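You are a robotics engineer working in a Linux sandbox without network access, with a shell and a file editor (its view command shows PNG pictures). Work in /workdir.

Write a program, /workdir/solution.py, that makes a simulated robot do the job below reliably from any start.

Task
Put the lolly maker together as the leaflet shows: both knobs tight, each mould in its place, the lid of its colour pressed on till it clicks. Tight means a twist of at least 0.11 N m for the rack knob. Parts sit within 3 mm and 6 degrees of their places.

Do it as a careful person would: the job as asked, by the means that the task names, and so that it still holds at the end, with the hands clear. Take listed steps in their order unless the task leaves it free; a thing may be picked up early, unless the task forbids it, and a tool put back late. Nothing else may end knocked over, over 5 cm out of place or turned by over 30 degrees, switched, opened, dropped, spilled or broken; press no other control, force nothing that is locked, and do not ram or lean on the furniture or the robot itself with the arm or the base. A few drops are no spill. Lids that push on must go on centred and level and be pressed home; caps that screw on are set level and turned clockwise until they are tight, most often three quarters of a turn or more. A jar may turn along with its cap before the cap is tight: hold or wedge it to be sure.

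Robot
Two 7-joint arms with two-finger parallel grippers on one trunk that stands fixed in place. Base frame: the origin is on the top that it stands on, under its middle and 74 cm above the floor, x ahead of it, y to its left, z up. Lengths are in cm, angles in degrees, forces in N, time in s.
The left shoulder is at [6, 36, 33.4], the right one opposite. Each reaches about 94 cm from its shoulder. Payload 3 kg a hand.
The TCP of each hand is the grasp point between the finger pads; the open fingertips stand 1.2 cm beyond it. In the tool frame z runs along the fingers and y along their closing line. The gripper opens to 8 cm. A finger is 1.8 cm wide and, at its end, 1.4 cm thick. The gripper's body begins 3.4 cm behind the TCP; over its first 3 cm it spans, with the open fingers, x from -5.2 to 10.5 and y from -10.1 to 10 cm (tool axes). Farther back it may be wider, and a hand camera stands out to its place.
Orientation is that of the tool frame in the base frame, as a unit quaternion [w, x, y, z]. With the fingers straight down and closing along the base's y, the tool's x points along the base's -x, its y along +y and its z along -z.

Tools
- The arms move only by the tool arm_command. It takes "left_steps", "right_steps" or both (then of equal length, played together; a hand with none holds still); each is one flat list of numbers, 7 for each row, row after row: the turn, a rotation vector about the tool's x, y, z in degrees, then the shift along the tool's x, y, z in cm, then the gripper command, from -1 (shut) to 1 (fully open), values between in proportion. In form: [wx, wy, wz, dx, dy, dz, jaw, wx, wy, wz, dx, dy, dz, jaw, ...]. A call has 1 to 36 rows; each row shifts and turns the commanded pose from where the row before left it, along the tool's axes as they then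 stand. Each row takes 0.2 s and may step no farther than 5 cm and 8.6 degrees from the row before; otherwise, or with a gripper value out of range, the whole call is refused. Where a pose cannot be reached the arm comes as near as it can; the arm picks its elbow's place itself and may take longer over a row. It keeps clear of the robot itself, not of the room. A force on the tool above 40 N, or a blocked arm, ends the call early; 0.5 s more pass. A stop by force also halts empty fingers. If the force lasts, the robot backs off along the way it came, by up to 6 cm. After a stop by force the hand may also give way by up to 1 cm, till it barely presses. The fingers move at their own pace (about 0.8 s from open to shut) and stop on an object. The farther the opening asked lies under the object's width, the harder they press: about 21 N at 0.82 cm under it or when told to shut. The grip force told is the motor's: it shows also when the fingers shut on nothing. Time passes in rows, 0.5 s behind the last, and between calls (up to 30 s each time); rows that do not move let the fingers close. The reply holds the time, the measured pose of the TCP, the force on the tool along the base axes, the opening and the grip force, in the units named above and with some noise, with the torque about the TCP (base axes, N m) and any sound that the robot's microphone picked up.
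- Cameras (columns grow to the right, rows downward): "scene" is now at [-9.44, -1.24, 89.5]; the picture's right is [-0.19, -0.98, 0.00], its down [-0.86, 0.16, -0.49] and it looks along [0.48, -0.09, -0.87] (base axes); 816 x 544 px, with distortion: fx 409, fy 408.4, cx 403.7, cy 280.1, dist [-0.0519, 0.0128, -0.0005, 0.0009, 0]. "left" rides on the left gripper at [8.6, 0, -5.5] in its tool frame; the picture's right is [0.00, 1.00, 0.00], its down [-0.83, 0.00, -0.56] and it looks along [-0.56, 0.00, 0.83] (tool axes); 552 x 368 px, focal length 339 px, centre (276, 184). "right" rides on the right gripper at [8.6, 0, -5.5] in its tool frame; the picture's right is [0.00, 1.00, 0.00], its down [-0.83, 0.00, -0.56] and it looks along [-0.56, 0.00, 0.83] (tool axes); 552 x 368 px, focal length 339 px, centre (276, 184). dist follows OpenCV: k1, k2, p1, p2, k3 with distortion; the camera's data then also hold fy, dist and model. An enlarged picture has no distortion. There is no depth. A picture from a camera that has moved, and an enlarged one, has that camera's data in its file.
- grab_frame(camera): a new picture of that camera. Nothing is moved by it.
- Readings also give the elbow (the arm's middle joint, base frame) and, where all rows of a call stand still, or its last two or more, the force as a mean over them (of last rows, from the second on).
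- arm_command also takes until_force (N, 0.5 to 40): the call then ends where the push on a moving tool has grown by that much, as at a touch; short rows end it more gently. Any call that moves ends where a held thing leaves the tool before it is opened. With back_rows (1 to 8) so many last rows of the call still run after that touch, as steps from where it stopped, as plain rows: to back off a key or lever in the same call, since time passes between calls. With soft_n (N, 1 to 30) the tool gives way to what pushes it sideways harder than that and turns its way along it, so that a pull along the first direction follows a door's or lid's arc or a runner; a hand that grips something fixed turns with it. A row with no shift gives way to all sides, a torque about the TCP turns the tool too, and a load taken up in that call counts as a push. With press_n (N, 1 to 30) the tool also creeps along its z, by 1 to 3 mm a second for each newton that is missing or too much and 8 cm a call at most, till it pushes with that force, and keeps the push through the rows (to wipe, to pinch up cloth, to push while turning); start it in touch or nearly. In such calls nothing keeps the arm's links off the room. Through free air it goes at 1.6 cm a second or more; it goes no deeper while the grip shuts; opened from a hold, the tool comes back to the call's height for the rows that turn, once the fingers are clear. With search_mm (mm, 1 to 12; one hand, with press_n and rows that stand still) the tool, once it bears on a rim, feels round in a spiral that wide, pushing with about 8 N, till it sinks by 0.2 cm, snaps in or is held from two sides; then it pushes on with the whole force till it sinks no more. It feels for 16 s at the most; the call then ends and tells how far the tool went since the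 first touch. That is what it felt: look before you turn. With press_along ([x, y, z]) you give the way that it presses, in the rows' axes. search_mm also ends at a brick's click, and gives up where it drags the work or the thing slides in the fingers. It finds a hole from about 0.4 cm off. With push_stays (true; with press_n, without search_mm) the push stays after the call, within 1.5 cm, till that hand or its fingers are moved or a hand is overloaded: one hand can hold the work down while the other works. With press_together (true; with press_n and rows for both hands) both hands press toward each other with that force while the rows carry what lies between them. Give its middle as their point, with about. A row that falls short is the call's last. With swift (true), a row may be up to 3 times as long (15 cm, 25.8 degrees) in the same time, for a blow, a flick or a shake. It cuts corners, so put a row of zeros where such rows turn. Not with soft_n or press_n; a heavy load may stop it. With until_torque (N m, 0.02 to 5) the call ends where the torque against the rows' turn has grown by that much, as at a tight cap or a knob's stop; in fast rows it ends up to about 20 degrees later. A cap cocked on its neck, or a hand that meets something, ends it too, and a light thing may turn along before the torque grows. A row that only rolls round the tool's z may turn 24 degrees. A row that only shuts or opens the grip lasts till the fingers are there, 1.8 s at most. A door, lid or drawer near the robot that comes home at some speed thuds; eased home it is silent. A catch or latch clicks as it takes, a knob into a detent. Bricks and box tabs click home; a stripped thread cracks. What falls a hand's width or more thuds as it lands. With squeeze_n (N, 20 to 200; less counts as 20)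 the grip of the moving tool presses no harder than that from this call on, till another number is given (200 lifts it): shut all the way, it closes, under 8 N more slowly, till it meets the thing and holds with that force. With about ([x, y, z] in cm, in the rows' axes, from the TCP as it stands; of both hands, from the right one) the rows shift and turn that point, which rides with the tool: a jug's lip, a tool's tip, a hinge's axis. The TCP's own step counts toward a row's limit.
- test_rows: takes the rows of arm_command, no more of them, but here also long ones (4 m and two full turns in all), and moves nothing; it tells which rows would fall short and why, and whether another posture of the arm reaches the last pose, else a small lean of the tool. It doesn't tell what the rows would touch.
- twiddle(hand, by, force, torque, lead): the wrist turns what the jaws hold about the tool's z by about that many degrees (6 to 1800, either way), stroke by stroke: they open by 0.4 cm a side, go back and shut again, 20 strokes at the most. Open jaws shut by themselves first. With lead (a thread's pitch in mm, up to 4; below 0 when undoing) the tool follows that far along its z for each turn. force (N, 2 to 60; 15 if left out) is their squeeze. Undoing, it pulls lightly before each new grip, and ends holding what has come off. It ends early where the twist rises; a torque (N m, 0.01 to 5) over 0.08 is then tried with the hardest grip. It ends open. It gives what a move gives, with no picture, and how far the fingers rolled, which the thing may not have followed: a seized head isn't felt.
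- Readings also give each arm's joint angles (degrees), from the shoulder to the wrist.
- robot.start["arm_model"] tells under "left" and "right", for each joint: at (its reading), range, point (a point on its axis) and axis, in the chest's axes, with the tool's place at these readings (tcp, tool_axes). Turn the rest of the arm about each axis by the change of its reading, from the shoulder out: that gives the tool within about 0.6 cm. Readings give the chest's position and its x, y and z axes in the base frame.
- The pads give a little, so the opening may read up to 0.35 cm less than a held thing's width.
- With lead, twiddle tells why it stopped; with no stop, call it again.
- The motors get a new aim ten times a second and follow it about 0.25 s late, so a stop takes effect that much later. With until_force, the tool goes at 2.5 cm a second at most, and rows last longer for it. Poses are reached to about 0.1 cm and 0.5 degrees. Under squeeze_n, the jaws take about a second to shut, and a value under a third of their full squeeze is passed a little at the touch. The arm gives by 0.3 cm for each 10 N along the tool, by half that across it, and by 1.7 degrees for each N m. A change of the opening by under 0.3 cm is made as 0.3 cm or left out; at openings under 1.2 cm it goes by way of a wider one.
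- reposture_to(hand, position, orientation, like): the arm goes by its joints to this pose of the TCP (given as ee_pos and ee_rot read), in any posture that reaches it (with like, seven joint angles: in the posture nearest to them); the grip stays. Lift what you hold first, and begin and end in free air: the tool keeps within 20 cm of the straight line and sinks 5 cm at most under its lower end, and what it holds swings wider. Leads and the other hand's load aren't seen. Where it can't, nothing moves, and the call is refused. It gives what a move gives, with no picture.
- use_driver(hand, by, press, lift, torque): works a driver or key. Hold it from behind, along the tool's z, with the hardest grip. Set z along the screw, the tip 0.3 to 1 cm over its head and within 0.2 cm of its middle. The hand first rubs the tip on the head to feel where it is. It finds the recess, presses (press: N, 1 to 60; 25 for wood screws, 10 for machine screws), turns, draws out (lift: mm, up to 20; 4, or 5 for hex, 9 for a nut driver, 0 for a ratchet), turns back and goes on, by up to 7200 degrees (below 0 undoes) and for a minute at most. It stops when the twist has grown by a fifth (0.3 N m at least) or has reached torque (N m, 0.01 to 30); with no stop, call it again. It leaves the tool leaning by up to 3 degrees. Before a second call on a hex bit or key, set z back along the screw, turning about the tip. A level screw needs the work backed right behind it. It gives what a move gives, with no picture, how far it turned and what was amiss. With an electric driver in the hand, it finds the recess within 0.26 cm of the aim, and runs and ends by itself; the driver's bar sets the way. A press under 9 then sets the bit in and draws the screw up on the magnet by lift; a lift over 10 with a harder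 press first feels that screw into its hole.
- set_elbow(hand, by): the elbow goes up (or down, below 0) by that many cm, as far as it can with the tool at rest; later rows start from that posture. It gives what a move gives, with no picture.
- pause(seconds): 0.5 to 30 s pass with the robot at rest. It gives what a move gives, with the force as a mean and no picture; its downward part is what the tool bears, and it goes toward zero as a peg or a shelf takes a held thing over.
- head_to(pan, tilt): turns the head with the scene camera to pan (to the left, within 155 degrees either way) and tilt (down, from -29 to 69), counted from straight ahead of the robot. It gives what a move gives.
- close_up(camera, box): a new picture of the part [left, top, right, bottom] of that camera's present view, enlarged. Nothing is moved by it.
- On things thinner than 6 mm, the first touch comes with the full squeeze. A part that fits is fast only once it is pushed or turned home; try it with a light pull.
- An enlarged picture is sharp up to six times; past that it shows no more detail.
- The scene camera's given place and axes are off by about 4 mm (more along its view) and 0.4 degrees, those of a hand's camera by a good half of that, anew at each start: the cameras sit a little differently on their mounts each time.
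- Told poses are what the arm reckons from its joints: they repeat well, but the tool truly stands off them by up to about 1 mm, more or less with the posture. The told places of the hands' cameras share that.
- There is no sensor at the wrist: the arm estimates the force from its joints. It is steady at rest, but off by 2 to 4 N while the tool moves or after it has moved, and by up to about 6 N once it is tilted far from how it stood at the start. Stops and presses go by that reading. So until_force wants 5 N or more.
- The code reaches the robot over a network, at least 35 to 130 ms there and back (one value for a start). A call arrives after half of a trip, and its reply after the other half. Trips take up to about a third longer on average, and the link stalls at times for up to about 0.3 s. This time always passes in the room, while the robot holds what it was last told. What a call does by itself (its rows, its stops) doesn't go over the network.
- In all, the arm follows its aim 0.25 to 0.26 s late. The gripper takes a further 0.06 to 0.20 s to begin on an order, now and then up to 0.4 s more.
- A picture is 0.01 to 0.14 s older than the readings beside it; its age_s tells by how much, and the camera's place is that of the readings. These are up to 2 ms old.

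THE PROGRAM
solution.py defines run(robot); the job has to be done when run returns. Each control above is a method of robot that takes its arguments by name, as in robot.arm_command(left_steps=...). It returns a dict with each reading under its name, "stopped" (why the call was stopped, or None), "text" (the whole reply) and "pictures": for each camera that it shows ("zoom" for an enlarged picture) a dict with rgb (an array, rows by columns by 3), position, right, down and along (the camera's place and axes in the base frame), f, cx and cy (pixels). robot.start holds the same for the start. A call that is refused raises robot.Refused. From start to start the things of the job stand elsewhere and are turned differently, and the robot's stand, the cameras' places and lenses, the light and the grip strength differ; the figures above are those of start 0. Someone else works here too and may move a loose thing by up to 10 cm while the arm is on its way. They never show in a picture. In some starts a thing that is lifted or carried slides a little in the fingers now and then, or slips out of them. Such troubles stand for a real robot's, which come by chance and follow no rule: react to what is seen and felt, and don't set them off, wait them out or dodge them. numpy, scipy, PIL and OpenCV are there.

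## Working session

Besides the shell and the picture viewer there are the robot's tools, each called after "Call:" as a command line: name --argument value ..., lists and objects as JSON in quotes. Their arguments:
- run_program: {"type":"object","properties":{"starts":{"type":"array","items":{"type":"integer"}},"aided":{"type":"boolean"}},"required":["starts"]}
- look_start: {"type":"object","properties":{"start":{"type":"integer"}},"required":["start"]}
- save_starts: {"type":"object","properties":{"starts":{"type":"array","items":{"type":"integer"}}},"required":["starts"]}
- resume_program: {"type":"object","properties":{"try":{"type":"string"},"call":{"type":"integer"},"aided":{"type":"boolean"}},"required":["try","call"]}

Start 0 reads:
t: 0.0
left_ee_pos: [53.84, 31.71, 36.27]
left_ee_rot: [0.0, 0.001, 1.0, 0.0]
left_contact_force: [0.1, -0.1, 0.2]
left_torque: [-0.01, 0.02, -0.03]
left_finger_gap: 8.0
left_grip_force: 0.1
left_joint angles: [5.3, -12.8, -0.2, 128.3, -0.1, 64.6, 5.0]
left_elbow: [7.01, 35.89, 66.0]
right_ee_pos: [54.46, -22.87, 33.48]
right_ee_rot: [0.0, 0.0, 1.0, 0.001]
right_contact_force: [0.1, 0.1, 0.0]
right_torque: [-0.01, 0.01, 0.0]
right_finger_gap: 8.0
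right_grip_force: 0.0
right_joint angles: [9.9, -7.8, 5.1, 127.2, 0.9, 60.6, 14.5]
right_elbow: [9.7, -34.6, 65.8]
chest position: [-0.01, 0.01, 33.4]
chest axes: [[1.0, 0.0002, 0.0], [-0.0002, 1.0, 0.0], [0.0, 0.0, 1.0]]
head pan, tilt: [-10.7, 60.5]
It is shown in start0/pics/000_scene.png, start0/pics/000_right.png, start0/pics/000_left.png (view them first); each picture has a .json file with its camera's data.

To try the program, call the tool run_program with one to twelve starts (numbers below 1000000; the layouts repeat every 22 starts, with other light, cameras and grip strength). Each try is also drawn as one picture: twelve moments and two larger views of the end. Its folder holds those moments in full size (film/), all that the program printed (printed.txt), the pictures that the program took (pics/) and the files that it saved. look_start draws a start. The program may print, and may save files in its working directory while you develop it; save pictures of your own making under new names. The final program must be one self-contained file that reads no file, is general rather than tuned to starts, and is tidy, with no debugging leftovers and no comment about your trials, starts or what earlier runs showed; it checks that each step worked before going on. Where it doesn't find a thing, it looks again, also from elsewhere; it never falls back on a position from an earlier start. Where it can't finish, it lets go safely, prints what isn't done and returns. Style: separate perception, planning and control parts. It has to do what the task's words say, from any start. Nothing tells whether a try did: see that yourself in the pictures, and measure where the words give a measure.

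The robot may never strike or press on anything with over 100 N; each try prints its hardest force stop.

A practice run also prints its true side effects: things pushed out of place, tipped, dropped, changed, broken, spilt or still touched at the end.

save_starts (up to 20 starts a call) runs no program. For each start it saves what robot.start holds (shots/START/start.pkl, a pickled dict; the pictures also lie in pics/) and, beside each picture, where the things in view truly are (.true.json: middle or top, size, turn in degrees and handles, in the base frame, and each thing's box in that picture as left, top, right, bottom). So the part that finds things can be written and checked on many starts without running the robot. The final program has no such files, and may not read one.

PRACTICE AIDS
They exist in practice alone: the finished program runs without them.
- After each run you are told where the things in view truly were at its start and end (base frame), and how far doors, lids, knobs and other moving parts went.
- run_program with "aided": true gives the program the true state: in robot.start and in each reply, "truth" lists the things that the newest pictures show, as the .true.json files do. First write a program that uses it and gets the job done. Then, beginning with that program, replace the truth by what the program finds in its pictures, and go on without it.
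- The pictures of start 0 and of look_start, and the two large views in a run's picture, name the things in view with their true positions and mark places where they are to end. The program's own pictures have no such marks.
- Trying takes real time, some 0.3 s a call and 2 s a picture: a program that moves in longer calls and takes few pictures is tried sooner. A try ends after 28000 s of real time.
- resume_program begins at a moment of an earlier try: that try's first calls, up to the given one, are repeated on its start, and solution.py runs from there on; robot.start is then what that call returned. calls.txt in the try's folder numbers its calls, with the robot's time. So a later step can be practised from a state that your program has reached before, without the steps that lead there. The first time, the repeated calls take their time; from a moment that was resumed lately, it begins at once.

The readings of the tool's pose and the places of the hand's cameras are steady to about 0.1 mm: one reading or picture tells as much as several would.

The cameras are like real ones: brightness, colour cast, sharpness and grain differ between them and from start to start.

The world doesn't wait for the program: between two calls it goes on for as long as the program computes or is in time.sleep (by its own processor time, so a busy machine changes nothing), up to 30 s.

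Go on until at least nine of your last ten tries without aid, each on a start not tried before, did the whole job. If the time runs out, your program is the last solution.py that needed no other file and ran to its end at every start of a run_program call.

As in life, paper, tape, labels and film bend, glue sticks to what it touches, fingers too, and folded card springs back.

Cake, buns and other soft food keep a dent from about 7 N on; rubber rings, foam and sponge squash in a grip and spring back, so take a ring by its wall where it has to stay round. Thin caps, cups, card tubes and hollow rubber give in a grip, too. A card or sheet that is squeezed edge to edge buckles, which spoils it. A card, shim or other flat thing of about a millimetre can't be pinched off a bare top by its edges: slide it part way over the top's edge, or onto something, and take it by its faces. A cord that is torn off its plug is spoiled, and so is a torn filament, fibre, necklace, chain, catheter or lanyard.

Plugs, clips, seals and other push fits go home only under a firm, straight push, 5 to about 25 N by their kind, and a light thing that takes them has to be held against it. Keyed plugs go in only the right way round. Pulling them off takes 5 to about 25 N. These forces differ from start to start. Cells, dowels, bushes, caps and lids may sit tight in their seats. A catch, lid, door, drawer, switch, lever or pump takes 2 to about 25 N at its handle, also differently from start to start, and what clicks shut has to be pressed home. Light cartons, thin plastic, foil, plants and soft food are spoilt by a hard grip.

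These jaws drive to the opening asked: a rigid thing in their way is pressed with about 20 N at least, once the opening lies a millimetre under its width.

```bash
cd /workdir; ls -laR . | head -50; cat start0/pics/*.json; nproc; free -g; python3 -c "import cv2, numpy, scipy; print(cv2.__version__, numpy.__version__, scipy.__version__)"
```

```text
.:
total 16
drwxr-xr-x  4 agent agent 4096 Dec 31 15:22 .
drwxr-xr-x 22 root  root  4096 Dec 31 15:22 ..
drwxr-xr-x  2 agent agent 4096 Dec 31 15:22 pics
drwxr-xr-x  3 agent agent 4096 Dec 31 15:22 start0

./pics:
total 8
drwxr-xr-x 2 agent agent 4096 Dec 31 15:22 .
drwxr-xr-x 4 agent agent 4096 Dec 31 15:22 ..

./start0:
total 12
drwxr-xr-x 3 agent agent 4096 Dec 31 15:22 .
drwxr-xr-x 4 agent agent 4096 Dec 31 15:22 ..
drwxr-xr-x 2 agent agent 4096 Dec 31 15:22 pics

./start0/pics:
total 1260
drwxr-xr-x 2 agent agent   4096 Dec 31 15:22 .
drwxr-xr-x 3 agent agent   4096 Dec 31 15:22 ..
-rw-r--r-- 1 agent agent    194 Jan  1  1970 000_left.json
-rw-r--r-- 1 agent agent 269000 Jan  1  1970 000_left.png
-rw-r--r-- 1 agent agent    190 Jan  1  1970 000_right.json
-rw-r--r-- 1 agent agent 282352 Jan  1  1970 000_right.png
-rw-r--r-- 1 agent agent    274 Jan  1  1970 000_scene.json
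-rw-r--r-- 1 agent agent 713899 Jan  1  1970 000_scene.png
{"position": [45.24, 31.68, 41.66], "right": [0.0026, 1.0, -0.0006], "down": [0.8277, -0.0019, 0.5613], "along": [0.5613, -0.0019, -0.8277], "f": 338.9, "cx": 276.0, "cy": 184.0, "age_s": 0.046}{"position": [45.95, -22.89, 38.91], "right": [0.0, 1.0, 0.0006], "down": [0.8272, -0.0003, 0.5619], "along": [0.5619, 0.0005, -0.8272], "f": 338.9, "cx": 276.0, "cy": 184.0, "age_s": 0.039}{"position": [-9.44, -1.24, 89.5], "right": [-0.1852, -0.9827, 0.0], "down": [-0.8551, 0.1611, -0.4928], "along": [0.4843, -0.0913, -0.8701], "f": 409.0, "cx": 403.7, "cy": 280.1, "fy": 408.4, "dist": [-0.0519, 0.0128, -0.0005, 0.0009, 0], "model": "radial", "age_s": 0.034}2
               total        used        free      shared  buff/cache   available
Mem:               3           0           3           0           0           3
Swap:              0           0           0
4.12.0 2.3.5 1.16.1
```

View /workdir/start0/pics/000_scene.png

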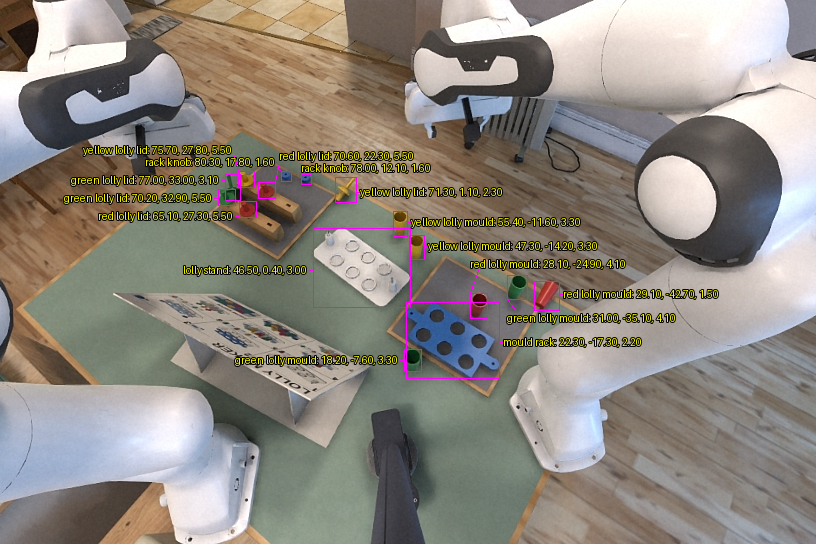

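View /workdir/start0/pics/000_right.png

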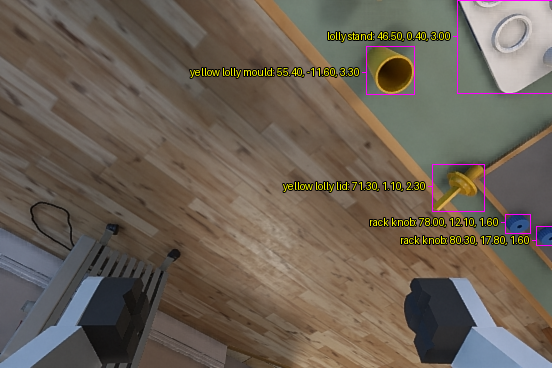

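View /workdir/start0/pics/000_left.png

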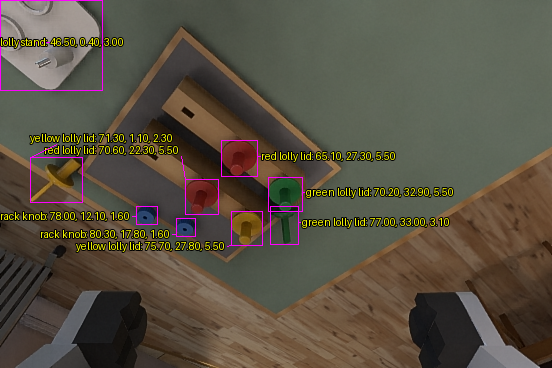

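Call:
save_starts --starts '[0,1,2,3,4,5,6,7,8,9,10]'

```text
shots/0: start.pkl, pics/000_scene.true.json, pics/000_right.true.json, pics/000_left.true.json
shots/1: start.pkl, pics/000_scene.true.json, pics/000_right.true.json, pics/000_left.true.json
shots/2: start.pkl, pics/000_scene.true.json, pics/000_right.true.json, pics/000_left.true.json
shots/3: start.pkl, pics/000_scene.true.json, pics/000_right.true.json, pics/000_left.true.json
shots/4: start.pkl, pics/000_scene.true.json, pics/000_right.true.json, pics/000_left.true.json
shots/5: start.pkl, pics/000_scene.true.json, pics/000_right.true.json, pics/000_left.true.json
shots/6: start.pkl, pics/000_scene.true.json, pics/000_right.true.json, pics/000_left.true.json
shots/7: start.pkl, pics/000_scene.true.json, pics/000_right.true.json, pics/000_left.true.json
shots/8: start.pkl, pics/000_scene.true.json, pics/000_right.true.json, pics/000_left.true.json
shots/9: start.pkl, pics/000_scene.true.json, pics/000_right.true.json, pics/000_left.true.json
shots/10: start.pkl, pics/000_scene.true.json, pics/000_right.true.json, pics/000_left.true.json
```

Call:
look_start --start 1

```text
t: 0.0
left_ee_pos: [45.09, 27.01, 33.93]
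left_ee_rot: [0.0, 0.0, 1.0, 0.0]
left_contact_force: [0.0, 0.0, 0.0]
left_torque: [0.0, 0.01, 0.0]
left_finger_gap: 7.99
left_grip_force: 0.1
left_joint angles: [6.5, -26.2, 5.9, 144.1, 3.0, 62.0, 10.4]
left_elbow: [-0.61, 35.91, 65.38]
right_ee_pos: [49.25, -20.46, 31.5]
right_ee_rot: [0.0, 0.0, 1.0, 0.0]
right_contact_force: [0.1, 0.0, -0.2]
right_torque: [0.0, 0.02, 0.0]
right_finger_gap: 7.99
right_grip_force: 0.0
right_joint angles: [11.0, -14.1, 8.4, 136.7, 2.4, 57.3, 17.9]
right_elbow: [5.99, -34.81, 66.02]
chest position: [0.01, 0.01, 33.39]
chest axes: [[1.0, 0.0, 0.0], [0.0, 1.0, 0.0], [0.0, 0.0, 1.0]]
head pan, tilt: [-5.9, 60.5]
pictures: runs/002_start1/pics/000_scene.png, runs/002_start1/pics/000_right.png, runs/002_start1/pics/000_left.png
```

```bash
cd /workdir; ls shots/0/pics; cat shots/0/pics/000_scene.true.json; python3 -c "
import pickle
d=pickle.load(open('shots/0/start.pkl','rb'))
for k,v in d.items():
    if k!='pictures': print(k, repr(v))
for k,v in d['pictures'].items(): print(k, {a:b for a,b in v.items() if a!='rgb'})
"
```

```text
000_left.json
000_left.png
000_left.true.json
000_right.json
000_right.png
000_right.true.json
000_scene.json
000_scene.png
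000_scene.true.json
{"time_s": 0.0, "things": [{"name": "lolly stand", "centre": [46.5, 0.4, 3.0], "size": [25.0, 11.6, 6.0], "yaw": 40.0, "tilt": 0, "foot_top_z": [0.0, 6.0], "box": [313, 228, 410, 307]}, {"name": "mould rack", "centre": [22.3, -17.3, 2.2], "size": [24.2, 10.8, 0.8], "yaw": 45.0, "tilt": 0, "foot_top_z": [1.8, 2.6], "box": [406, 302, 499, 378]}, {"name": "red lolly mould", "centre": [28.1, -24.9, 4.1], "size": [3.6, 3.4, 6.6], "yaw": 45.0, "tilt": 0, "foot_top_z": [0.8, 7.4], "box": [470, 293, 487, 318]}, {"name": "yellow lolly mould", "centre": [47.3, -14.2, 3.3], "size": [3.6, 3.4, 6.6], "yaw": 116.0, "tilt": 0, "foot_top_z": [0.0, 6.6], "box": [409, 235, 424, 259]}, {"name": "green lolly mould", "centre": [31.0, -35.1, 4.1], "size": [3.6, 3.4, 6.6], "yaw": 155.0, "tilt": 0, "foot_top_z": [0.8, 7.4], "box": [507, 275, 527, 299]}, {"name": "green lolly mould", "centre": [18.2, -7.6, 3.3], "size": [3.6, 3.4, 6.6], "yaw": -63.0, "tilt": 0, "foot_top_z": [0.0, 6.6], "box": [404, 349, 421, 371]}, {"name": "red lolly mould", "centre": [29.1, -42.7, 1.5], "size": [3.6, 3.4, 6.6], "yaw": 43.0, "tilt": 86, "foot_top_z": [-0.5, 3.4], "box": [534, 281, 559, 310]}, {"name": "yellow lolly mould", "centre": [55.4, -11.6, 3.3], "size": [3.6, 3.4, 6.6], "yaw": 75.0, "tilt": 0, "foot_top_z": [0.0, 6.6], "box": [393, 211, 407, 236]}, {"name": "rack knob", "centre": [78.0, 12.1, 1.6], "size": [2.7, 2.7, 1.5], "yaw": 1.0, "tilt": 0, "foot_top_z": [0.8, 2.3], "box": [301, 174, 311, 184]}, {"name": "rack knob", "centre": [80.3, 17.8, 1.6], "size": [2.7, 2.7, 1.5], "yaw": 35.0, "tilt": 0, "foot_top_z": [0.8, 2.3], "box": [281, 171, 291, 181]}, {"name": "red lolly lid", "centre": [70.6, 22.3, 5.5], "size": [4.2, 4.2, 8.2], "yaw": 47.0, "tilt": 0, "foot_top_z": [1.4, 9.6], "box":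 [258, 182, 275, 198]}, {"name": "yellow lolly lid", "centre": [71.3, 1.1, 2.3], "size": [4.2, 4.2, 8.2], "yaw": 147.0, "tilt": 115, "foot_top_z": [-1.6, 6.2], "box": [335, 177, 356, 202]}, {"name": "green lolly lid", "centre": [70.2, 32.9, 5.5], "size": [4.2, 4.2, 8.2], "yaw": 47.0, "tilt": 0, "foot_top_z": [1.4, 9.6], "box": [218, 189, 235, 205]}, {"name": "green lolly lid", "centre": [77.0, 33.0, 3.1], "size": [4.2, 4.2, 8.2], "yaw": -106.0, "tilt": 115, "foot_top_z": [-1.3, 7.5], "box": [225, 174, 240, 200]}, {"name": "red lolly lid", "centre": [65.1, 27.3, 5.5], "size": [4.2, 4.2, 8.2], "yaw": 47.0, "tilt": 0, "foot_top_z": [1.4, 9.6], "box": [239, 201, 256, 217]}, {"name": "yellow lolly lid", "centre": [75.7, 27.8, 5.5], "size": [4.2, 4.2, 8.2], "yaw": 47.0, "tilt": 0, "foot_top_z": [1.4, 9.6], "box": [238, 171, 254, 187]}]}stopped None
text 't: 0.0\nleft_ee_pos: [53.84, 31.71, 36.27]\nleft_ee_rot: [0.0, 0.001, 1.0, 0.0]\nleft_contact_force: [0.1, -0.1, 0.2]\nleft_torque: [-0.01, 0.02, -0.03]\nleft_finger_gap: 8.0\nleft_grip_force: 0.1\nleft_joint angles: [5.3, -12.8, -0.2, 128.3, -0.1, 64.6, 5.0]\nleft_elbow: [7.01, 35.89, 66.0]\nright_ee_pos: [54.46, -22.87, 33.48]\nright_ee_rot: [0.0, 0.0, 1.0, 0.001]\nright_contact_force: [0.1, 0.1, 0.0]\nright_torque: [-0.01, 0.01, 0.0]\nright_finger_gap: 8.0\nright_grip_force: 0.0\nright_joint angles: [9.9, -7.8, 5.1, 127.2, 0.9, 60.6, 14.5]\nright_elbow: [9.7, -34.6, 65.8]\nchest position: [-0.01, 0.01, 33.4]\nchest axes: [[1.0, 0.0002, 0.0], [-0.0002, 1.0, 0.0], [0.0, 0.0, 1.0]]\nhead pan, tilt: [-10.7, 60.5]'
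t 0.0
left_ee_pos [53.84, 31.71, 36.27]
left_ee_rot [0.0, 0.001, 1.0, 0.0]
left_contact_force [0.1, -0.1, 0.2]
left_torque [-0.01, 0.02, -0.03]
left_finger_gap 8.0
left_grip_force 0.1
left_joint angles [5.3, -12.8, -0.2, 128.3, -0.1, 64.6, 5.0]
left_elbow [7.01, 35.89, 66.0]
right_ee_pos [54.46, -22.87, 33.48]
right_ee_rot [0.0, 0.0, 1.0, 0.001]
right_contact_force [0.1, 0.1, 0.0]
right_torque [-0.01, 0.01, 0.0]
right_finger_gap 8.0
right_grip_force 0.0
right_joint angles [9.9, -7.8, 5.1, 127.2, 0.9, 60.6, 14.5]
right_elbow [9.7, -34.6, 65.8]
chest position [-0.01, 0.01, 33.4]
chest axes [[1.0, 0.0002, 0.0], [-0.0002, 1.0, 0.0], [0.0, 0.0, 1.0]]
head pan, tilt [-10.7, 60.5]
arm_model {'left': {'at': [5.31, -12.8, -0.17, 128.27, -0.06, 64.58, 5.05], 'range': [[-164.0, 164.0], [-99.0, 99.0], [-164.0, 164.0], [6.0, 174.0], [-164.0, 164.0], [-33.0, 179.0], [-209.0, 119.0]], 'point': [[6.0, 36.0, 0.0], [6.0, 36.0, 0.0], [-0.97, 36.65, 30.82], [7.04, 35.93, 32.65], [45.1, 32.49, 23.58], [45.1, 32.49, 23.58], [53.86, 31.7, 12.88]], 'axis': [[0.0, 0.0, -1.0], [0.0926, 0.9957, 0.0], [0.2207, -0.0205, -0.9751], [0.0898, 0.996, -0.0006], [-0.8992, 0.0813, 0.4299], [0.0903, 0.9959, 0.0004], [0.0008, -0.0004, 1.0]], 'slides': [False, False, False, False, False, False, False], 'tcp': [53.85, 31.71, 2.88], 'tool_axes': [[-1.0, 0.0023, 0.0008], [0.0023, 1.0, 0.0004], [-0.0008, 0.0004, -1.0]]}, 'right': {'at': [9.88, -7.81, 5.09, 127.16, 0.88, 60.61, 14.48], 'range': [[-164.0, 164.0], [-99.0, 99.0], [-164.0, 164.0], [6.0, 174.0], [-164.0, 164.0], [-33.0, 179.0], [-209.0, 119.0]], 'point': [[6.0, -36.0, 0.0], [6.0, -36.0, 0.0], [1.77, -36.74, 31.31], [9.67, -34.62, 32.43], [45.94, -25.1, 20.78], [45.94, -25.1, 20.78], [54.46, -22.88, 10.08]], 'axis': [[0.0, 0.0, 1.0], [-0.1716, 0.9852, 0.0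], [-0.1339, -0.0233, 0.9907], [-0.2575, 0.9662, -0.012], [0.8435, 0.2187, -0.4906], [-0.2502, 0.9682, 0.0014], [-0.0002, 0.0014, -1.0]], 'slides': [False, False, False, False, False, False, False], 'tcp': [54.46, -22.87, 0.08], 'tool_axes': [[-1.0, -0.0002, 0.0002], [-0.0002, 1.0, 0.0014], [-0.0002, 0.0014, -1.0]]}}
scene {'position': array([-9.44, -1.24, 89.5 ]), 'right': array([-0.1852, -0.9827,  0.    ]), 'down': array([-0.8551,  0.1611, -0.4928]), 'along': array([ 0.4843, -0.0913, -0.8701]), 'f': 409.0, 'cx': 403.7, 'cy': 280.1, 'fy': 408.4, 'dist': array([-0.0519,  0.0128, -0.0005,  0.0009,  0.    ]), 'model': 'radial', 'age_s': 0.034}
right {'position': array([ 45.95, -22.89,  38.91]), 'right': array([0.e+00, 1.e+00, 6.e-04]), 'down': array([ 8.272e-01, -3.000e-04,  5.619e-01]), 'along': array([ 5.619e-01,  5.000e-04, -8.272e-01]), 'f': 338.9, 'cx': 276.0, 'cy': 184.0, 'age_s': 0.039}
left {'position': array([45.24, 31.68, 41.66]), 'right': array([ 2.6e-03,  1.0e+00, -6.0e-04]), 'down': array([ 0.8277, -0.0019,  0.5613]), 'along': array([ 0.5613, -0.0019, -0.8277]), 'f': 338.9, 'cx': 276.0, 'cy': 184.0, 'age_s': 0.046}
```

Call:
save_starts --starts '[11,12,13,14,15,16,17,18,19,20,21]'

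```text
shots/11: start.pkl, pics/000_scene.true.json, pics/000_right.true.json, pics/000_left.true.json
shots/12: start.pkl, pics/000_scene.true.json, pics/000_right.true.json, pics/000_left.true.json
shots/13: start.pkl, pics/000_scene.true.json, pics/000_right.true.json, pics/000_left.true.json
shots/14: start.pkl, pics/000_scene.true.json, pics/000_right.true.json, pics/000_left.true.json
shots/15: start.pkl, pics/000_scene.true.json, pics/000_right.true.json, pics/000_left.true.json
shots/16: start.pkl, pics/000_scene.true.json, pics/000_right.true.json, pics/000_left.true.json
shots/17: start.pkl, pics/000_scene.true.json, pics/000_right.true.json, pics/000_left.true.json
shots/18: start.pkl, pics/000_scene.true.json, pics/000_right.true.json, pics/000_left.true.json
shots/19: start.pkl, pics/000_scene.true.json, pics/000_right.true.json, pics/000_left.true.json
shots/20: start.pkl, pics/000_scene.true.json, pics/000_right.true.json, pics/000_left.true.json
shots/21: start.pkl, pics/000_scene.true.json, pics/000_right.true.json, pics/000_left.true.json
```

View /workdir/runs/002_start1/pics/000_scene.png

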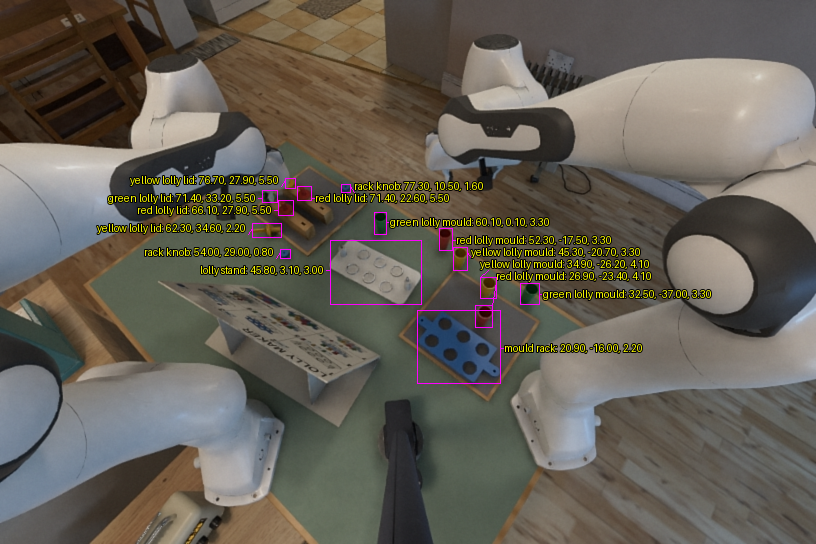

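```bash
cd /workdir; mkdir -p v; cat > mont.py <<'E'
import pickle, numpy as np, cv2
for g in range(4):
    ims=[]
    for s in range(g*6,min(22,g*6+6)):
        d=pickle.load(open(f'shots/{s}/start.pkl','rb'))
        im=d['pictures']['scene']['rgb'][100:480,80:680].copy()
        im=cv2.resize(im,None,fx=1.4,fy=1.4,interpolation=cv2.INTER_CUBIC)
        cv2.putText(im,str(s),(5,25),0,1,(255,255,0),2)
        ims.append(im)
    while len(ims)<6: ims.append(ims[0]*0)
    m=np.vstack([np.hstack(ims[i:i+2]) for i in (0,2,4)])
    cv2.imwrite(f'v/m{g}.png',m[...,::-1])
E
python3 mont.py
python3 - <<'E'
import json
for s in range(22):
    T={}
    for c in ('scene','left','right'):
        for t in json.load(open(f'/workdir/shots/{s}/pics/000_{c}.true.json'))['things']:
            T[(t['name'],tuple(t['centre']))]=t
    print('---',s,len(T))
    print('; '.join(f"{t['name'].replace('lolly ','')} {t['centre']} y{t['yaw']:.0f}"+(f" T{t['tilt']}" if t['tilt'] else '') for t in T.values()))
E
```

```text
--- 0 16
stand [46.5, 0.4, 3.0] y40; mould rack [22.3, -17.3, 2.2] y45; red mould [28.1, -24.9, 4.1] y45; yellow mould [47.3, -14.2, 3.3] y116; green mould [31.0, -35.1, 4.1] y155; green mould [18.2, -7.6, 3.3] y-63; red mould [29.1, -42.7, 1.5] y43 T86; yellow mould [55.4, -11.6, 3.3] y75; rack knob [78.0, 12.1, 1.6] y1; rack knob [80.3, 17.8, 1.6] y35; red lid [70.6, 22.3, 5.5] y47; yellow lid [71.3, 1.1, 2.3] y147 T115; green lid [70.2, 32.9, 5.5] y47; green lid [77.0, 33.0, 3.1] y-106 T115; red lid [65.1, 27.3, 5.5] y47; yellow lid [75.7, 27.8, 5.5] y47
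--- 1 16
stand [45.8, 3.1, 3.0] y54; mould rack [20.9, -16.0, 2.2] y46; red mould [26.9, -23.4, 4.1] y46; yellow mould [34.9, -26.2, 4.1] y-125; green mould [32.5, -37.0, 3.3] y146; green mould [60.1, 0.1, 3.3] y-100; red mould [52.3, -17.5, 3.3] y140; yellow mould [45.3, -20.7, 3.3] y8; rack knob [54.0, 29.0, 0.8] y47; rack knob [77.3, 10.5, 1.6] y119; red lid [71.4, 22.6, 5.5] y45; yellow lid [62.3, 34.6, 2.2] y-39 T100; green lid [71.4, 33.2, 5.5] y45; green lid [82.0, 39.4, 2.3] y51 T115; red lid [66.1, 27.9, 5.5] y45; yellow lid [76.7, 27.9, 5.5] y45
--- 2 16
stand [45.2, 3.9, 3.0] y34; mould rack [22.3, -17.3, 2.2] y45; red mould [28.1, -24.9, 4.1] y45; yellow mould [59.6, -8.8, 3.3] y-144; green mould [43.4, -28.9, 3.3] y129; green mould [37.5, -15.5, 4.1] y-124; red mould [24.9, -44.4, 3.3] y114; yellow mould [49.6, -11.2, 3.3] y-157; rack knob [70.3, 14.9, 1.6] y39; rack knob [86.8, 16.9, 0.8] y-155; red lid [71.4, 22.6, 5.5] y45; yellow lid [56.8, 32.6, 2.3] y136 T115; green lid [71.4, 33.2, 5.5] y45; green lid [66.0, 38.2, 2.2] y-122 T100; red lid [66.1, 27.9, 5.5] y45; yellow lid [76.7, 27.9, 5.5] y45
--- 3 16
stand [45.2, 4.8, 3.0] y57; mould rack [21.1, -19.1, 2.2] y44; red mould [26.8, -26.7, 4.1] y44; yellow mould [60.6, 2.4, 3.3] y13; green mould [10.7, -14.1, 3.3] y139; green mould [22.0, -4.5, 3.3] y-125; red mould [22.3, -36.5, 4.1] y-171; yellow mould [50.6, -15.2, 3.3] y-46; rack knob [87.0, 24.4, 1.6] y104; rack knob [72.6, 6.1, 1.6] y-116; red lid [71.6, 16.5, 3.1] y-130 T115; yellow lid [66.4, 12.0, 3.1] y-42 T115; green lid [71.8, 32.4, 5.5] y42; green lid [62.9, 39.3, 2.3] y92 T115; red lid [66.2, 27.4, 5.5] y42; yellow lid [81.1, 24.0, 3.1] y-46 T115
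--- 4 16
stand [42.9, 5.9, 3.0] y36; mould rack [22.5, -16.4, 2.2] y44; red mould [28.3, -24.0, 4.1] y44; yellow mould [56.7, 0.2, 3.3] y-33; green mould [19.3, -42.2, 1.5] y78 T86; green mould [35.5, -26.1, 4.1] y44; red mould [54.6, -17.1, 3.3] y46; yellow mould [40.4, -20.3, 4.1] y-9; rack knob [76.8, 8.6, 1.2] y148 T39; rack knob [86.4, 32.6, 0.8] y-24; red lid [71.2, 14.7, 3.1] y-152 T115; yellow lid [80.7, 23.8, 3.0] y146 T95; green lid [71.4, 33.2, 5.5] y45; green lid [70.0, 42.4, 2.3] y-36 T115; red lid [66.1, 27.9, 5.5] y45; yellow lid [76.7, 27.9, 5.5] y45
--- 5 16
stand [44.1, 1.1, 3.0] y45; mould rack [22.3, -17.3, 2.2] y45; red mould [28.1, -24.9, 4.1] y45; yellow mould [58.9, -8.6, 3.3] y178; green mould [23.4, -41.1, 3.3] y-85; green mould [46.8, -16.5, 3.3] y168; red mould [25.0, -32.6, 4.1] y-69; yellow mould [22.8, -2.4, 3.3] y111; rack knob [79.9, 11.5, 1.1] y107 T35; rack knob [73.3, 6.3, 1.6] y68; red lid [71.4, 22.6, 5.5] y45; yellow lid [67.9, -3.8, 2.3] y-78 T115; green lid [71.4, 33.2, 5.5] y45; green lid [66.1, 49.2, 2.3] y-127 T115; red lid [66.1, 27.9, 5.5] y45; yellow lid [76.7, 27.9, 5.5] y45
--- 6 16
stand [46.5, 1.6, 3.0] y56; mould rack [22.3, -17.3, 2.2] y45; red mould [30.2, -22.7, 4.1] y170; yellow mould [36.8, -25.3, 4.1] y-129; green mould [18.7, -39.8, 3.3] y10; green mould [52.5, -9.3, 3.3] y54; red mould [39.0, -31.0, 3.3] y-133; yellow mould [48.6, -16.4, 3.3] y70; rack knob [86.5, 31.6, 0.8] y-36; rack knob [69.1, -1.4, 0.8] y21; red lid [74.0, 19.4, 3.1] y24 T115; yellow lid [81.9, 9.8, 2.3] y-75 T115; green lid [71.4, 33.2, 5.5] y45; green lid [65.5, 41.8, 2.3] y75 T115; red lid [66.1, 27.9, 5.5] y45; yellow lid [76.7, 27.9, 5.5] y45
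--- 7 16
stand [40.9, 3.8, 3.0] y45; mould rack [22.3, -17.3, 2.2] y45; red mould [28.1, -24.9, 4.1] y45; yellow mould [55.2, -4.0, 3.3] y87; green mould [17.9, -42.8, 1.5] y74 T86; green mould [50.7, -15.0, 3.3] y-180; red mould [29.5, -39.6, 3.3] y79; yellow mould [44.5, -30.0, 1.5] y-122 T86; rack knob [62.7, -7.2, 0.8] y6; rack knob [85.8, 17.1, 1.0] y150 T24; red lid [74.6, 19.6, 3.1] y-150 T115; yellow lid [68.4, 13.0, 3.1] y166 T115; green lid [71.4, 33.2, 5.5] y45; green lid [66.5, 48.2, 1.7] y-61 T71; red lid [66.1, 27.9, 5.5] y45; yellow lid [76.7, 27.9, 5.5] y45
--- 8 16
stand [42.7, 6.2, 3.0] y66; mould rack [20.1, -13.2, 2.2] y46; red mould [28.9, -17.8, 4.1] y-167; yellow mould [38.4, -17.2, 4.1] y46; green mould [41.1, -28.7, 3.3] y-157; green mould [52.0, -10.5, 3.3] y-155; red mould [25.7, -30.3, 4.1] y168; yellow mould [46.7, -21.8, 3.3] y173; rack knob [86.8, 21.1, 1.6] y87; rack knob [80.2, 13.2, 1.6] y16; red lid [71.4, 22.6, 5.5] y45; yellow lid [61.5, -8.0, 2.3] y107 T115; green lid [71.4, 33.2, 5.5] y45; green lid [62.2, 12.5, 3.1] y-91 T129; red lid [66.1, 27.9, 5.5] y45; yellow lid [76.7, 27.9, 5.5] y45
--- 9 16
stand [42.8, 5.0, 3.0] y63; mould rack [18.1, -16.7, 2.2] y56; red mould [25.3, -23.1, 4.1] y56; yellow mould [43.6, -17.4, 3.3] y85; green mould [41.7, -31.3, 3.3] y177; green mould [53.9, -14.5, 3.3] y-129; red mould [24.5, -37.2, 4.1] y150; yellow mould [64.0, 0.5, 3.3] y173; rack knob [84.7, 13.7, 0.8] y-160; rack knob [86.3, 20.3, 1.6] y69; red lid [76.0, 21.3, 3.1] y32 T115; yellow lid [73.5, 10.3, 3.1] y24 T115; green lid [71.4, 33.2, 5.5] y45; green lid [77.2, 40.4, 2.3] y61 T115; red lid [66.1, 27.9, 5.5] y45; yellow lid [76.7, 27.9, 5.5] y45
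--- 10 16
stand [47.1, 2.4, 3.0] y45; mould rack [20.2, -16.5, 2.2] y50; red mould [29.7, -19.3, 4.1] y61; yellow mould [34.3, -14.8, 4.1] y-132; green mould [24.8, -37.7, 4.1] y99; green mould [63.8, -0.8, 3.3] y-144; red mould [34.6, -36.1, 3.3] y1; yellow mould [47.3, -13.4, 3.3] y93; rack knob [85.3, 28.2, 1.1] y75 T34; rack knob [59.3, 25.7, 1.6] y-130; red lid [70.9, 22.2, 5.5] y44; yellow lid [65.6, 39.3, 2.3] y-105 T115; green lid [71.1, 32.8, 5.5] y44; green lid [59.5, 33.8, 2.3] y-143 T115; red lid [65.7, 27.6, 5.5] y44; yellow lid [76.3, 27.5, 5.5] y44
--- 11 16
stand [43.8, 8.2, 3.0] y23; mould rack [22.3, -17.3, 2.2] y45; red mould [29.0, -27.9, 4.1] y-64; yellow mould [24.5, -0.9, 3.3] y132; green mould [18.5, -38.7, 1.5] y146 T86; green mould [44.3, -15.1, 3.3] y-140; red mould [28.4, -35.9, 4.1] y-61; yellow mould [55.1, -6.4, 3.3] y-157; rack knob [81.3, 10.7, 0.8] y-131; rack knob [69.0, -0.7, 0.8] y23; red lid [71.4, 22.6, 5.5] y45; yellow lid [70.3, 13.6, 3.1] y114 T115; green lid [71.4, 33.2, 5.5] y45; green lid [78.8, 21.8, 3.1] y126 T115; red lid [66.1, 27.9, 5.5] y45; yellow lid [76.7, 27.9, 5.5] y45
--- 12 16
stand [48.2, 4.9, 3.0] y45; mould rack [18.8, -16.2, 2.2] y47; red mould [28.4, -21.3, 4.1] y121; yellow mould [52.4, -8.7, 3.3] y28; green mould [24.1, -38.8, 4.1] y-34; green mould [35.5, -25.0, 4.1] y144; red mould [22.7, -29.7, 4.1] y-113; yellow mould [50.1, -16.2, 3.3] y-108; rack knob [85.6, 24.7, 1.6] y29; rack knob [73.5, 10.3, 1.6] y163; red lid [71.9, 22.0, 5.5] y41; yellow lid [87.1, 18.4, 3.1] y92 T115; green lid [72.6, 32.6, 5.5] y41; green lid [66.1, -5.1, 2.3] y20 T115; red lid [67.0, 27.6, 5.5] y41; yellow lid [77.6, 27.0, 5.5] y41
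--- 13 16
stand [48.8, 1.4, 3.0] y59; mould rack [21.4, -15.6, 2.2] y48; red mould [27.0, -25.3, 4.1] y44; yellow mould [40.6, -15.6, 4.1] y-130; green mould [52.7, -16.7, 3.3] y-69; green mould [44.7, -24.1, 1.5] y63 T86; red mould [37.2, -35.3, 3.3] y121; yellow mould [32.5, -17.4, 4.1] y48; rack knob [76.5, 36.7, 1.6] y-95; rack knob [64.8, -5.5, 0.8] y22; red lid [74.7, 18.8, 2.5] y39 T69; yellow lid [80.0, 18.4, 3.1] y158 T115; green lid [72.7, 29.9, 3.1] y-147 T115; green lid [63.4, 15.3, 5.4] y160 T8; red lid [66.0, 28.9, 5.5] y41; yellow lid [78.1, 26.4, 5.5] y78 T3
--- 14 16
stand [46.5, 5.8, 3.0] y33; mould rack [22.4, -15.5, 2.2] y45; red mould [26.6, -28.2, 4.1] y-48; yellow mould [49.7, -10.4, 3.3] y-156; green mould [19.5, -38.8, 1.5] y133 T86; green mould [42.0, -29.8, 1.5] y41 T86; red mould [38.6, -32.7, 1.5] y71 T86; yellow mould [41.7, -17.4, 4.1] y-104; rack knob [66.0, 12.7, 1.6] y77; rack knob [80.6, 24.2, 1.6] y85; red lid [74.0, 21.9, 5.4] y52 T7; yellow lid [78.9, 41.3, 1.8] y-14 T72; green lid [71.4, 33.2, 5.5] y45; green lid [63.2, 50.0, 2.3] y38 T115; red lid [66.1, 27.9, 5.5] y45; yellow lid [76.7, 27.9, 5.5] y45
--- 15 16
stand [46.3, 8.3, 3.0] y51; mould rack [18.7, -13.8, 2.2] y45; red mould [26.3, -20.1, 4.1] y-77; yellow mould [46.5, -13.4, 3.3] y64; green mould [11.9, -5.9, 3.3] y-161; green mould [35.9, -14.9, 4.1] y-62; red mould [33.1, -29.0, 3.3] y133; yellow mould [39.0, -20.6, 4.1] y9; rack knob [59.9, 39.7, 0.8] y36; rack knob [71.9, 15.5, 1.6] y13; red lid [68.8, 25.9, 5.5] y46; yellow lid [54.6, 32.2, 2.3] y81 T115; green lid [68.7, 36.5, 5.5] y46; green lid [79.9, 38.2, 2.3] y32 T115; red lid [63.5, 31.1, 5.5] y46; yellow lid [74.1, 31.3, 5.5] y46
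--- 16 16
stand [44.0, 7.7, 3.0] y51; mould rack [20.3, -15.4, 2.2] y35; red mould [24.8, -23.9, 4.1] y35; yellow mould [60.7, -4.9, 3.3] y-135; green mould [39.9, -31.1, 3.3] y133; green mould [51.2, -7.2, 3.3] y-82; red mould [19.9, -33.5, 4.1] y105; yellow mould [49.8, -17.0, 3.3] y-115; rack knob [84.8, 15.3, 0.8] y-172; rack knob [54.1, 28.1, 0.8] y111; red lid [71.4, 22.6, 5.5] y45; yellow lid [61.6, 37.1, 2.3] y143 T115; green lid [71.4, 33.2, 5.5] y45; green lid [82.8, 10.0, 2.3] y-11 T115; red lid [66.1, 27.9, 5.5] y45; yellow lid [76.7, 27.9, 5.5] y45
--- 17 16
stand [42.0, 2.4, 3.0] y46; mould rack [19.5, -19.0, 2.2] y55; red mould [26.7, -25.4, 4.1] y55; yellow mould [45.7, -23.0, 1.5] y-113 T86; green mould [34.3, -27.6, 4.1] y133; green mould [52.6, -6.7, 3.3] y-58; red mould [52.8, -20.4, 3.3] y4; yellow mould [44.5, -14.6, 1.5] y-33 T86; rack knob [63.0, -8.8, 0.8] y-161; rack knob [58.9, 23.5, 1.6] y-10; red lid [71.3, 20.9, 5.5] y48; yellow lid [86.2, 13.1, 2.3] y2 T115; green lid [70.7, 31.5, 5.5] y48; green lid [76.1, 16.3, 3.1] y41 T115; red lid [65.7, 25.9, 5.5] y48; yellow lid [76.3, 26.5, 5.5] y48
--- 18 16
stand [41.6, 6.1, 3.0] y44; mould rack [20.2, -15.0, 2.2] y47; red mould [26.4, -22.4, 4.1] y47; yellow mould [37.5, -20.0, 4.1] y-176; green mould [30.6, -39.1, 1.5] y49 T86; green mould [33.6, -24.1, 4.1] y47; red mould [48.8, -20.6, 3.3] y34; yellow mould [47.9, -10.9, 3.3] y154; rack knob [87.5, 17.2, 0.8] y-108; rack knob [82.1, 13.8, 1.1] y-109 T36; red lid [72.5, 16.6, 3.1] y66 T115; yellow lid [51.4, 27.0, 1.8] y126 T72; green lid [71.4, 33.2, 5.5] y45; green lid [57.1, 31.2, 1.8] y163 T72; red lid [66.1, 27.9, 5.5] y45; yellow lid [76.7, 27.9, 5.5] y45
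--- 19 16
stand [49.2, 3.2, 3.0] y42; mould rack [22.3, -17.3, 2.2] y45; red mould [28.1, -24.9, 4.1] y45; yellow mould [18.7, -7.8, 3.3] y14; green mould [50.5, -21.3, 3.3] y-124; green mould [41.0, -28.1, 3.3] y-63; red mould [26.3, -35.4, 4.1] y137; yellow mould [49.9, -12.8, 3.3] y-88; rack knob [65.2, 36.5, 0.9] y-34 T16; rack knob [83.0, 23.4, 1.6] y-174; red lid [72.5, 16.9, 3.1] y-149 T115; yellow lid [56.6, 28.1, 2.3] y-128 T115; green lid [71.2, 32.7, 5.5] y46; green lid [72.5, 7.7, 3.1] y-160 T115; red lid [65.9, 27.3, 5.5] y46; yellow lid [76.5, 27.5, 5.5] y46
--- 20 16
stand [42.4, 6.4, 3.0] y61; mould rack [19.4, -14.7, 2.2] y52; red mould [26.1, -21.6, 4.1] y52; yellow mould [58.3, -6.2, 3.3] y53; green mould [33.0, -27.6, 4.1] y-122; green mould [39.2, -14.9, 4.1] y-137; red mould [51.4, -20.9, 3.3] y-52; yellow mould [30.6, -15.9, 4.1] y52; rack knob [82.0, 12.9, 0.8] y109; rack knob [90.4, 18.5, 0.8] y-105; red lid [71.4, 22.6, 5.5] y45; yellow lid [63.3, 18.0, 5.4] y-139 T8; green lid [71.4, 33.2, 5.5] y45; green lid [83.5, 32.7, 2.2] y-68 T100; red lid [66.1, 27.9, 5.5] y45; yellow lid [76.7, 27.9, 5.5] y45
--- 21 16
stand [43.6, 6.5, 3.0] y35; mould rack [20.6, -17.0, 2.2] y46; red mould [26.6, -24.4, 4.1] y46; yellow mould [51.3, -17.2, 3.3] y155; green mould [19.8, -32.6, 4.1] y-4; green mould [55.5, -7.0, 3.3] y26; red mould [26.8, -36.5, 4.1] y128; yellow mould [32.9, -18.4, 4.1] y145; rack knob [80.1, 14.5, 1.6] y54; rack knob [72.0, 40.9, 1.6] y-30; red lid [72.5, 18.5, 3.1] y45 T115; yellow lid [59.6, 33.3, 1.8] y85 T72; green lid [71.4, 33.2, 5.5] y45; green lid [61.9, 37.0, 2.3] y-142 T115; red lid [66.1, 27.9, 5.5] y45; yellow lid [76.7, 27.9, 5.5] y45
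```

View /workdir/v/m0.png

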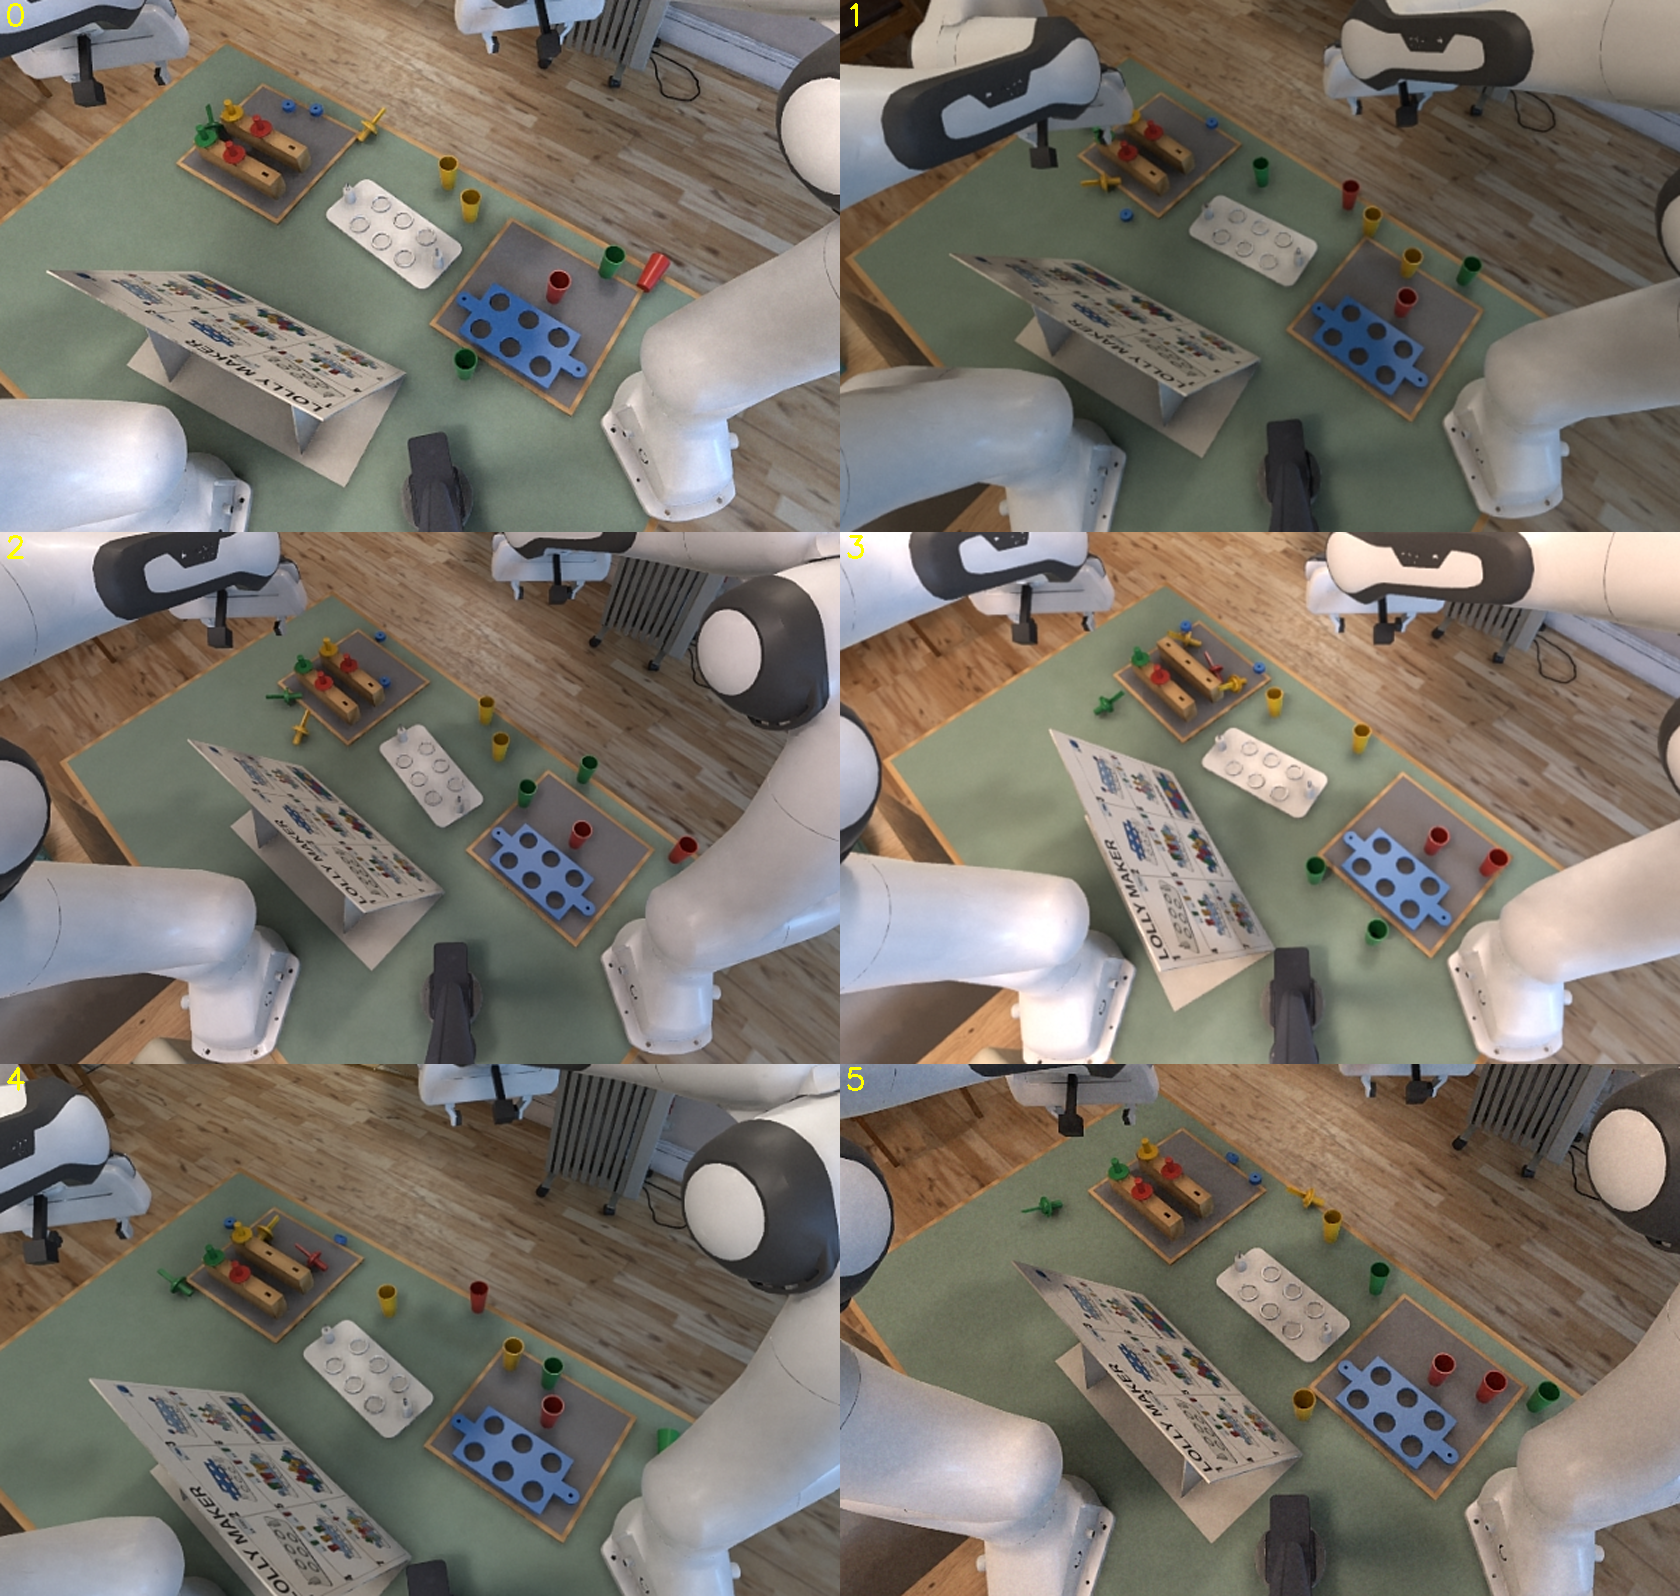

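```bash
cd /workdir; cat > lib0.py <<'E'
import numpy as np, cv2, pickle, time
from scipy.spatial.transform import Rotation as Rot
def qR(q): return Rot.from_quat([q[1],q[2],q[3],q[0]]).as_matrix()
def Rq(R):
    q=Rot.from_matrix(R).as_quat(); return [float(q[3]),float(q[0]),float(q[1]),float(q[2])]
def Rz(a): return Rot.from_euler('z',a,degrees=True).as_matrix()
def Ry(a): return Rot.from_euler('y',a,degrees=True).as_matrix()
def Rx(a): return Rot.from_euler('x',a,degrees=True).as_matrix()
DOWN=np.diag([-1.,1,-1])
def down(yaw,pitch=0): return Rz(yaw)@DOWN@Ry(pitch)
class B:
    def __init__(s,robot):
        s.r=robot; s.last=robot.start; s.jaw={'left':1,'right':1}
    def pose(s,h): return np.array(s.last[h+'_ee_pos']),qR(s.last[h+'_ee_rot'])
    def rows(s,p0,R0,p,R,jaw,v=4.5,w=8):
        rv=Rot.from_matrix(R0.T@R).as_rotvec(degrees=True)
        n=int(max(1,np.ceil(np.linalg.norm(p-p0)/v),np.ceil(np.linalg.norm(rv)/w)))
        out=[];Rc=R0
        for i in range(n):
            out.append(list(rv/n)+list(Rc.T@(p-p0)/n)+[jaw])
            Rc=Rc@Rot.from_rotvec(rv/n,degrees=True).as_matrix()
        return out
    def go(s,h,p,R=None,v=4.5,w=8,**k):
        p0,R0=s.pose(h); p=np.array(p,float)
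        if R is None: R=R0
        rows=s.rows(p0,R0,p,R,s.jaw[h],v,w)
        for i in range(0,len(rows),36):
            s.last=s.r.arm_command(**{h+'_steps':[float(x) for r in rows[i:i+36] for x in r]},**k)
        p1,R1=s.pose(h)
        print(h,'go',np.round(p,2),'err',np.round(p1-p,2),np.round(Rot.from_matrix(R.T@R1).as_rotvec(degrees=True),1),s.last['stopped'],s.last[h+'_joint angles'],'t',s.last['t'])
        return s.last
E
cat lib0.py > solution.py; cat >> solution.py <<'E'
def run(robot):
    b=B(robot)
    print([m for m in dir(robot) if not m.startswith('_')])
    r=robot.close_up(camera='scene',box=[100,250,400,450]); print(r['text'], r['pictures'].keys())
    r=b.go('left',[65,45,36]); print(r['text'],r['pictures'].keys())
    r=b.go('right',[45,-2,30],down(135))
    r=robot.grab_frame(camera='right'); print(r['text'], {k:v for k,v in r['pictures']['right'].items() if k!='rgb'})
    r=b.go('right',[38,5,24],down(135,-20))
    r=robot.grab_frame(camera='right')
    r=robot.close_up(camera='right',box=[0,0,276,184]); print(r['text'], {k:v for k,v in r['pictures']['zoom'].items() if k!='rgb'})
    r=robot.close_up(camera='right',box=[276,0,552,184])
    r=robot.close_up(camera='right',box=[0,150,276,334])
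    r=robot.close_up(camera='right',box=[276,150,552,334])
E
```

```text
(no output)
```

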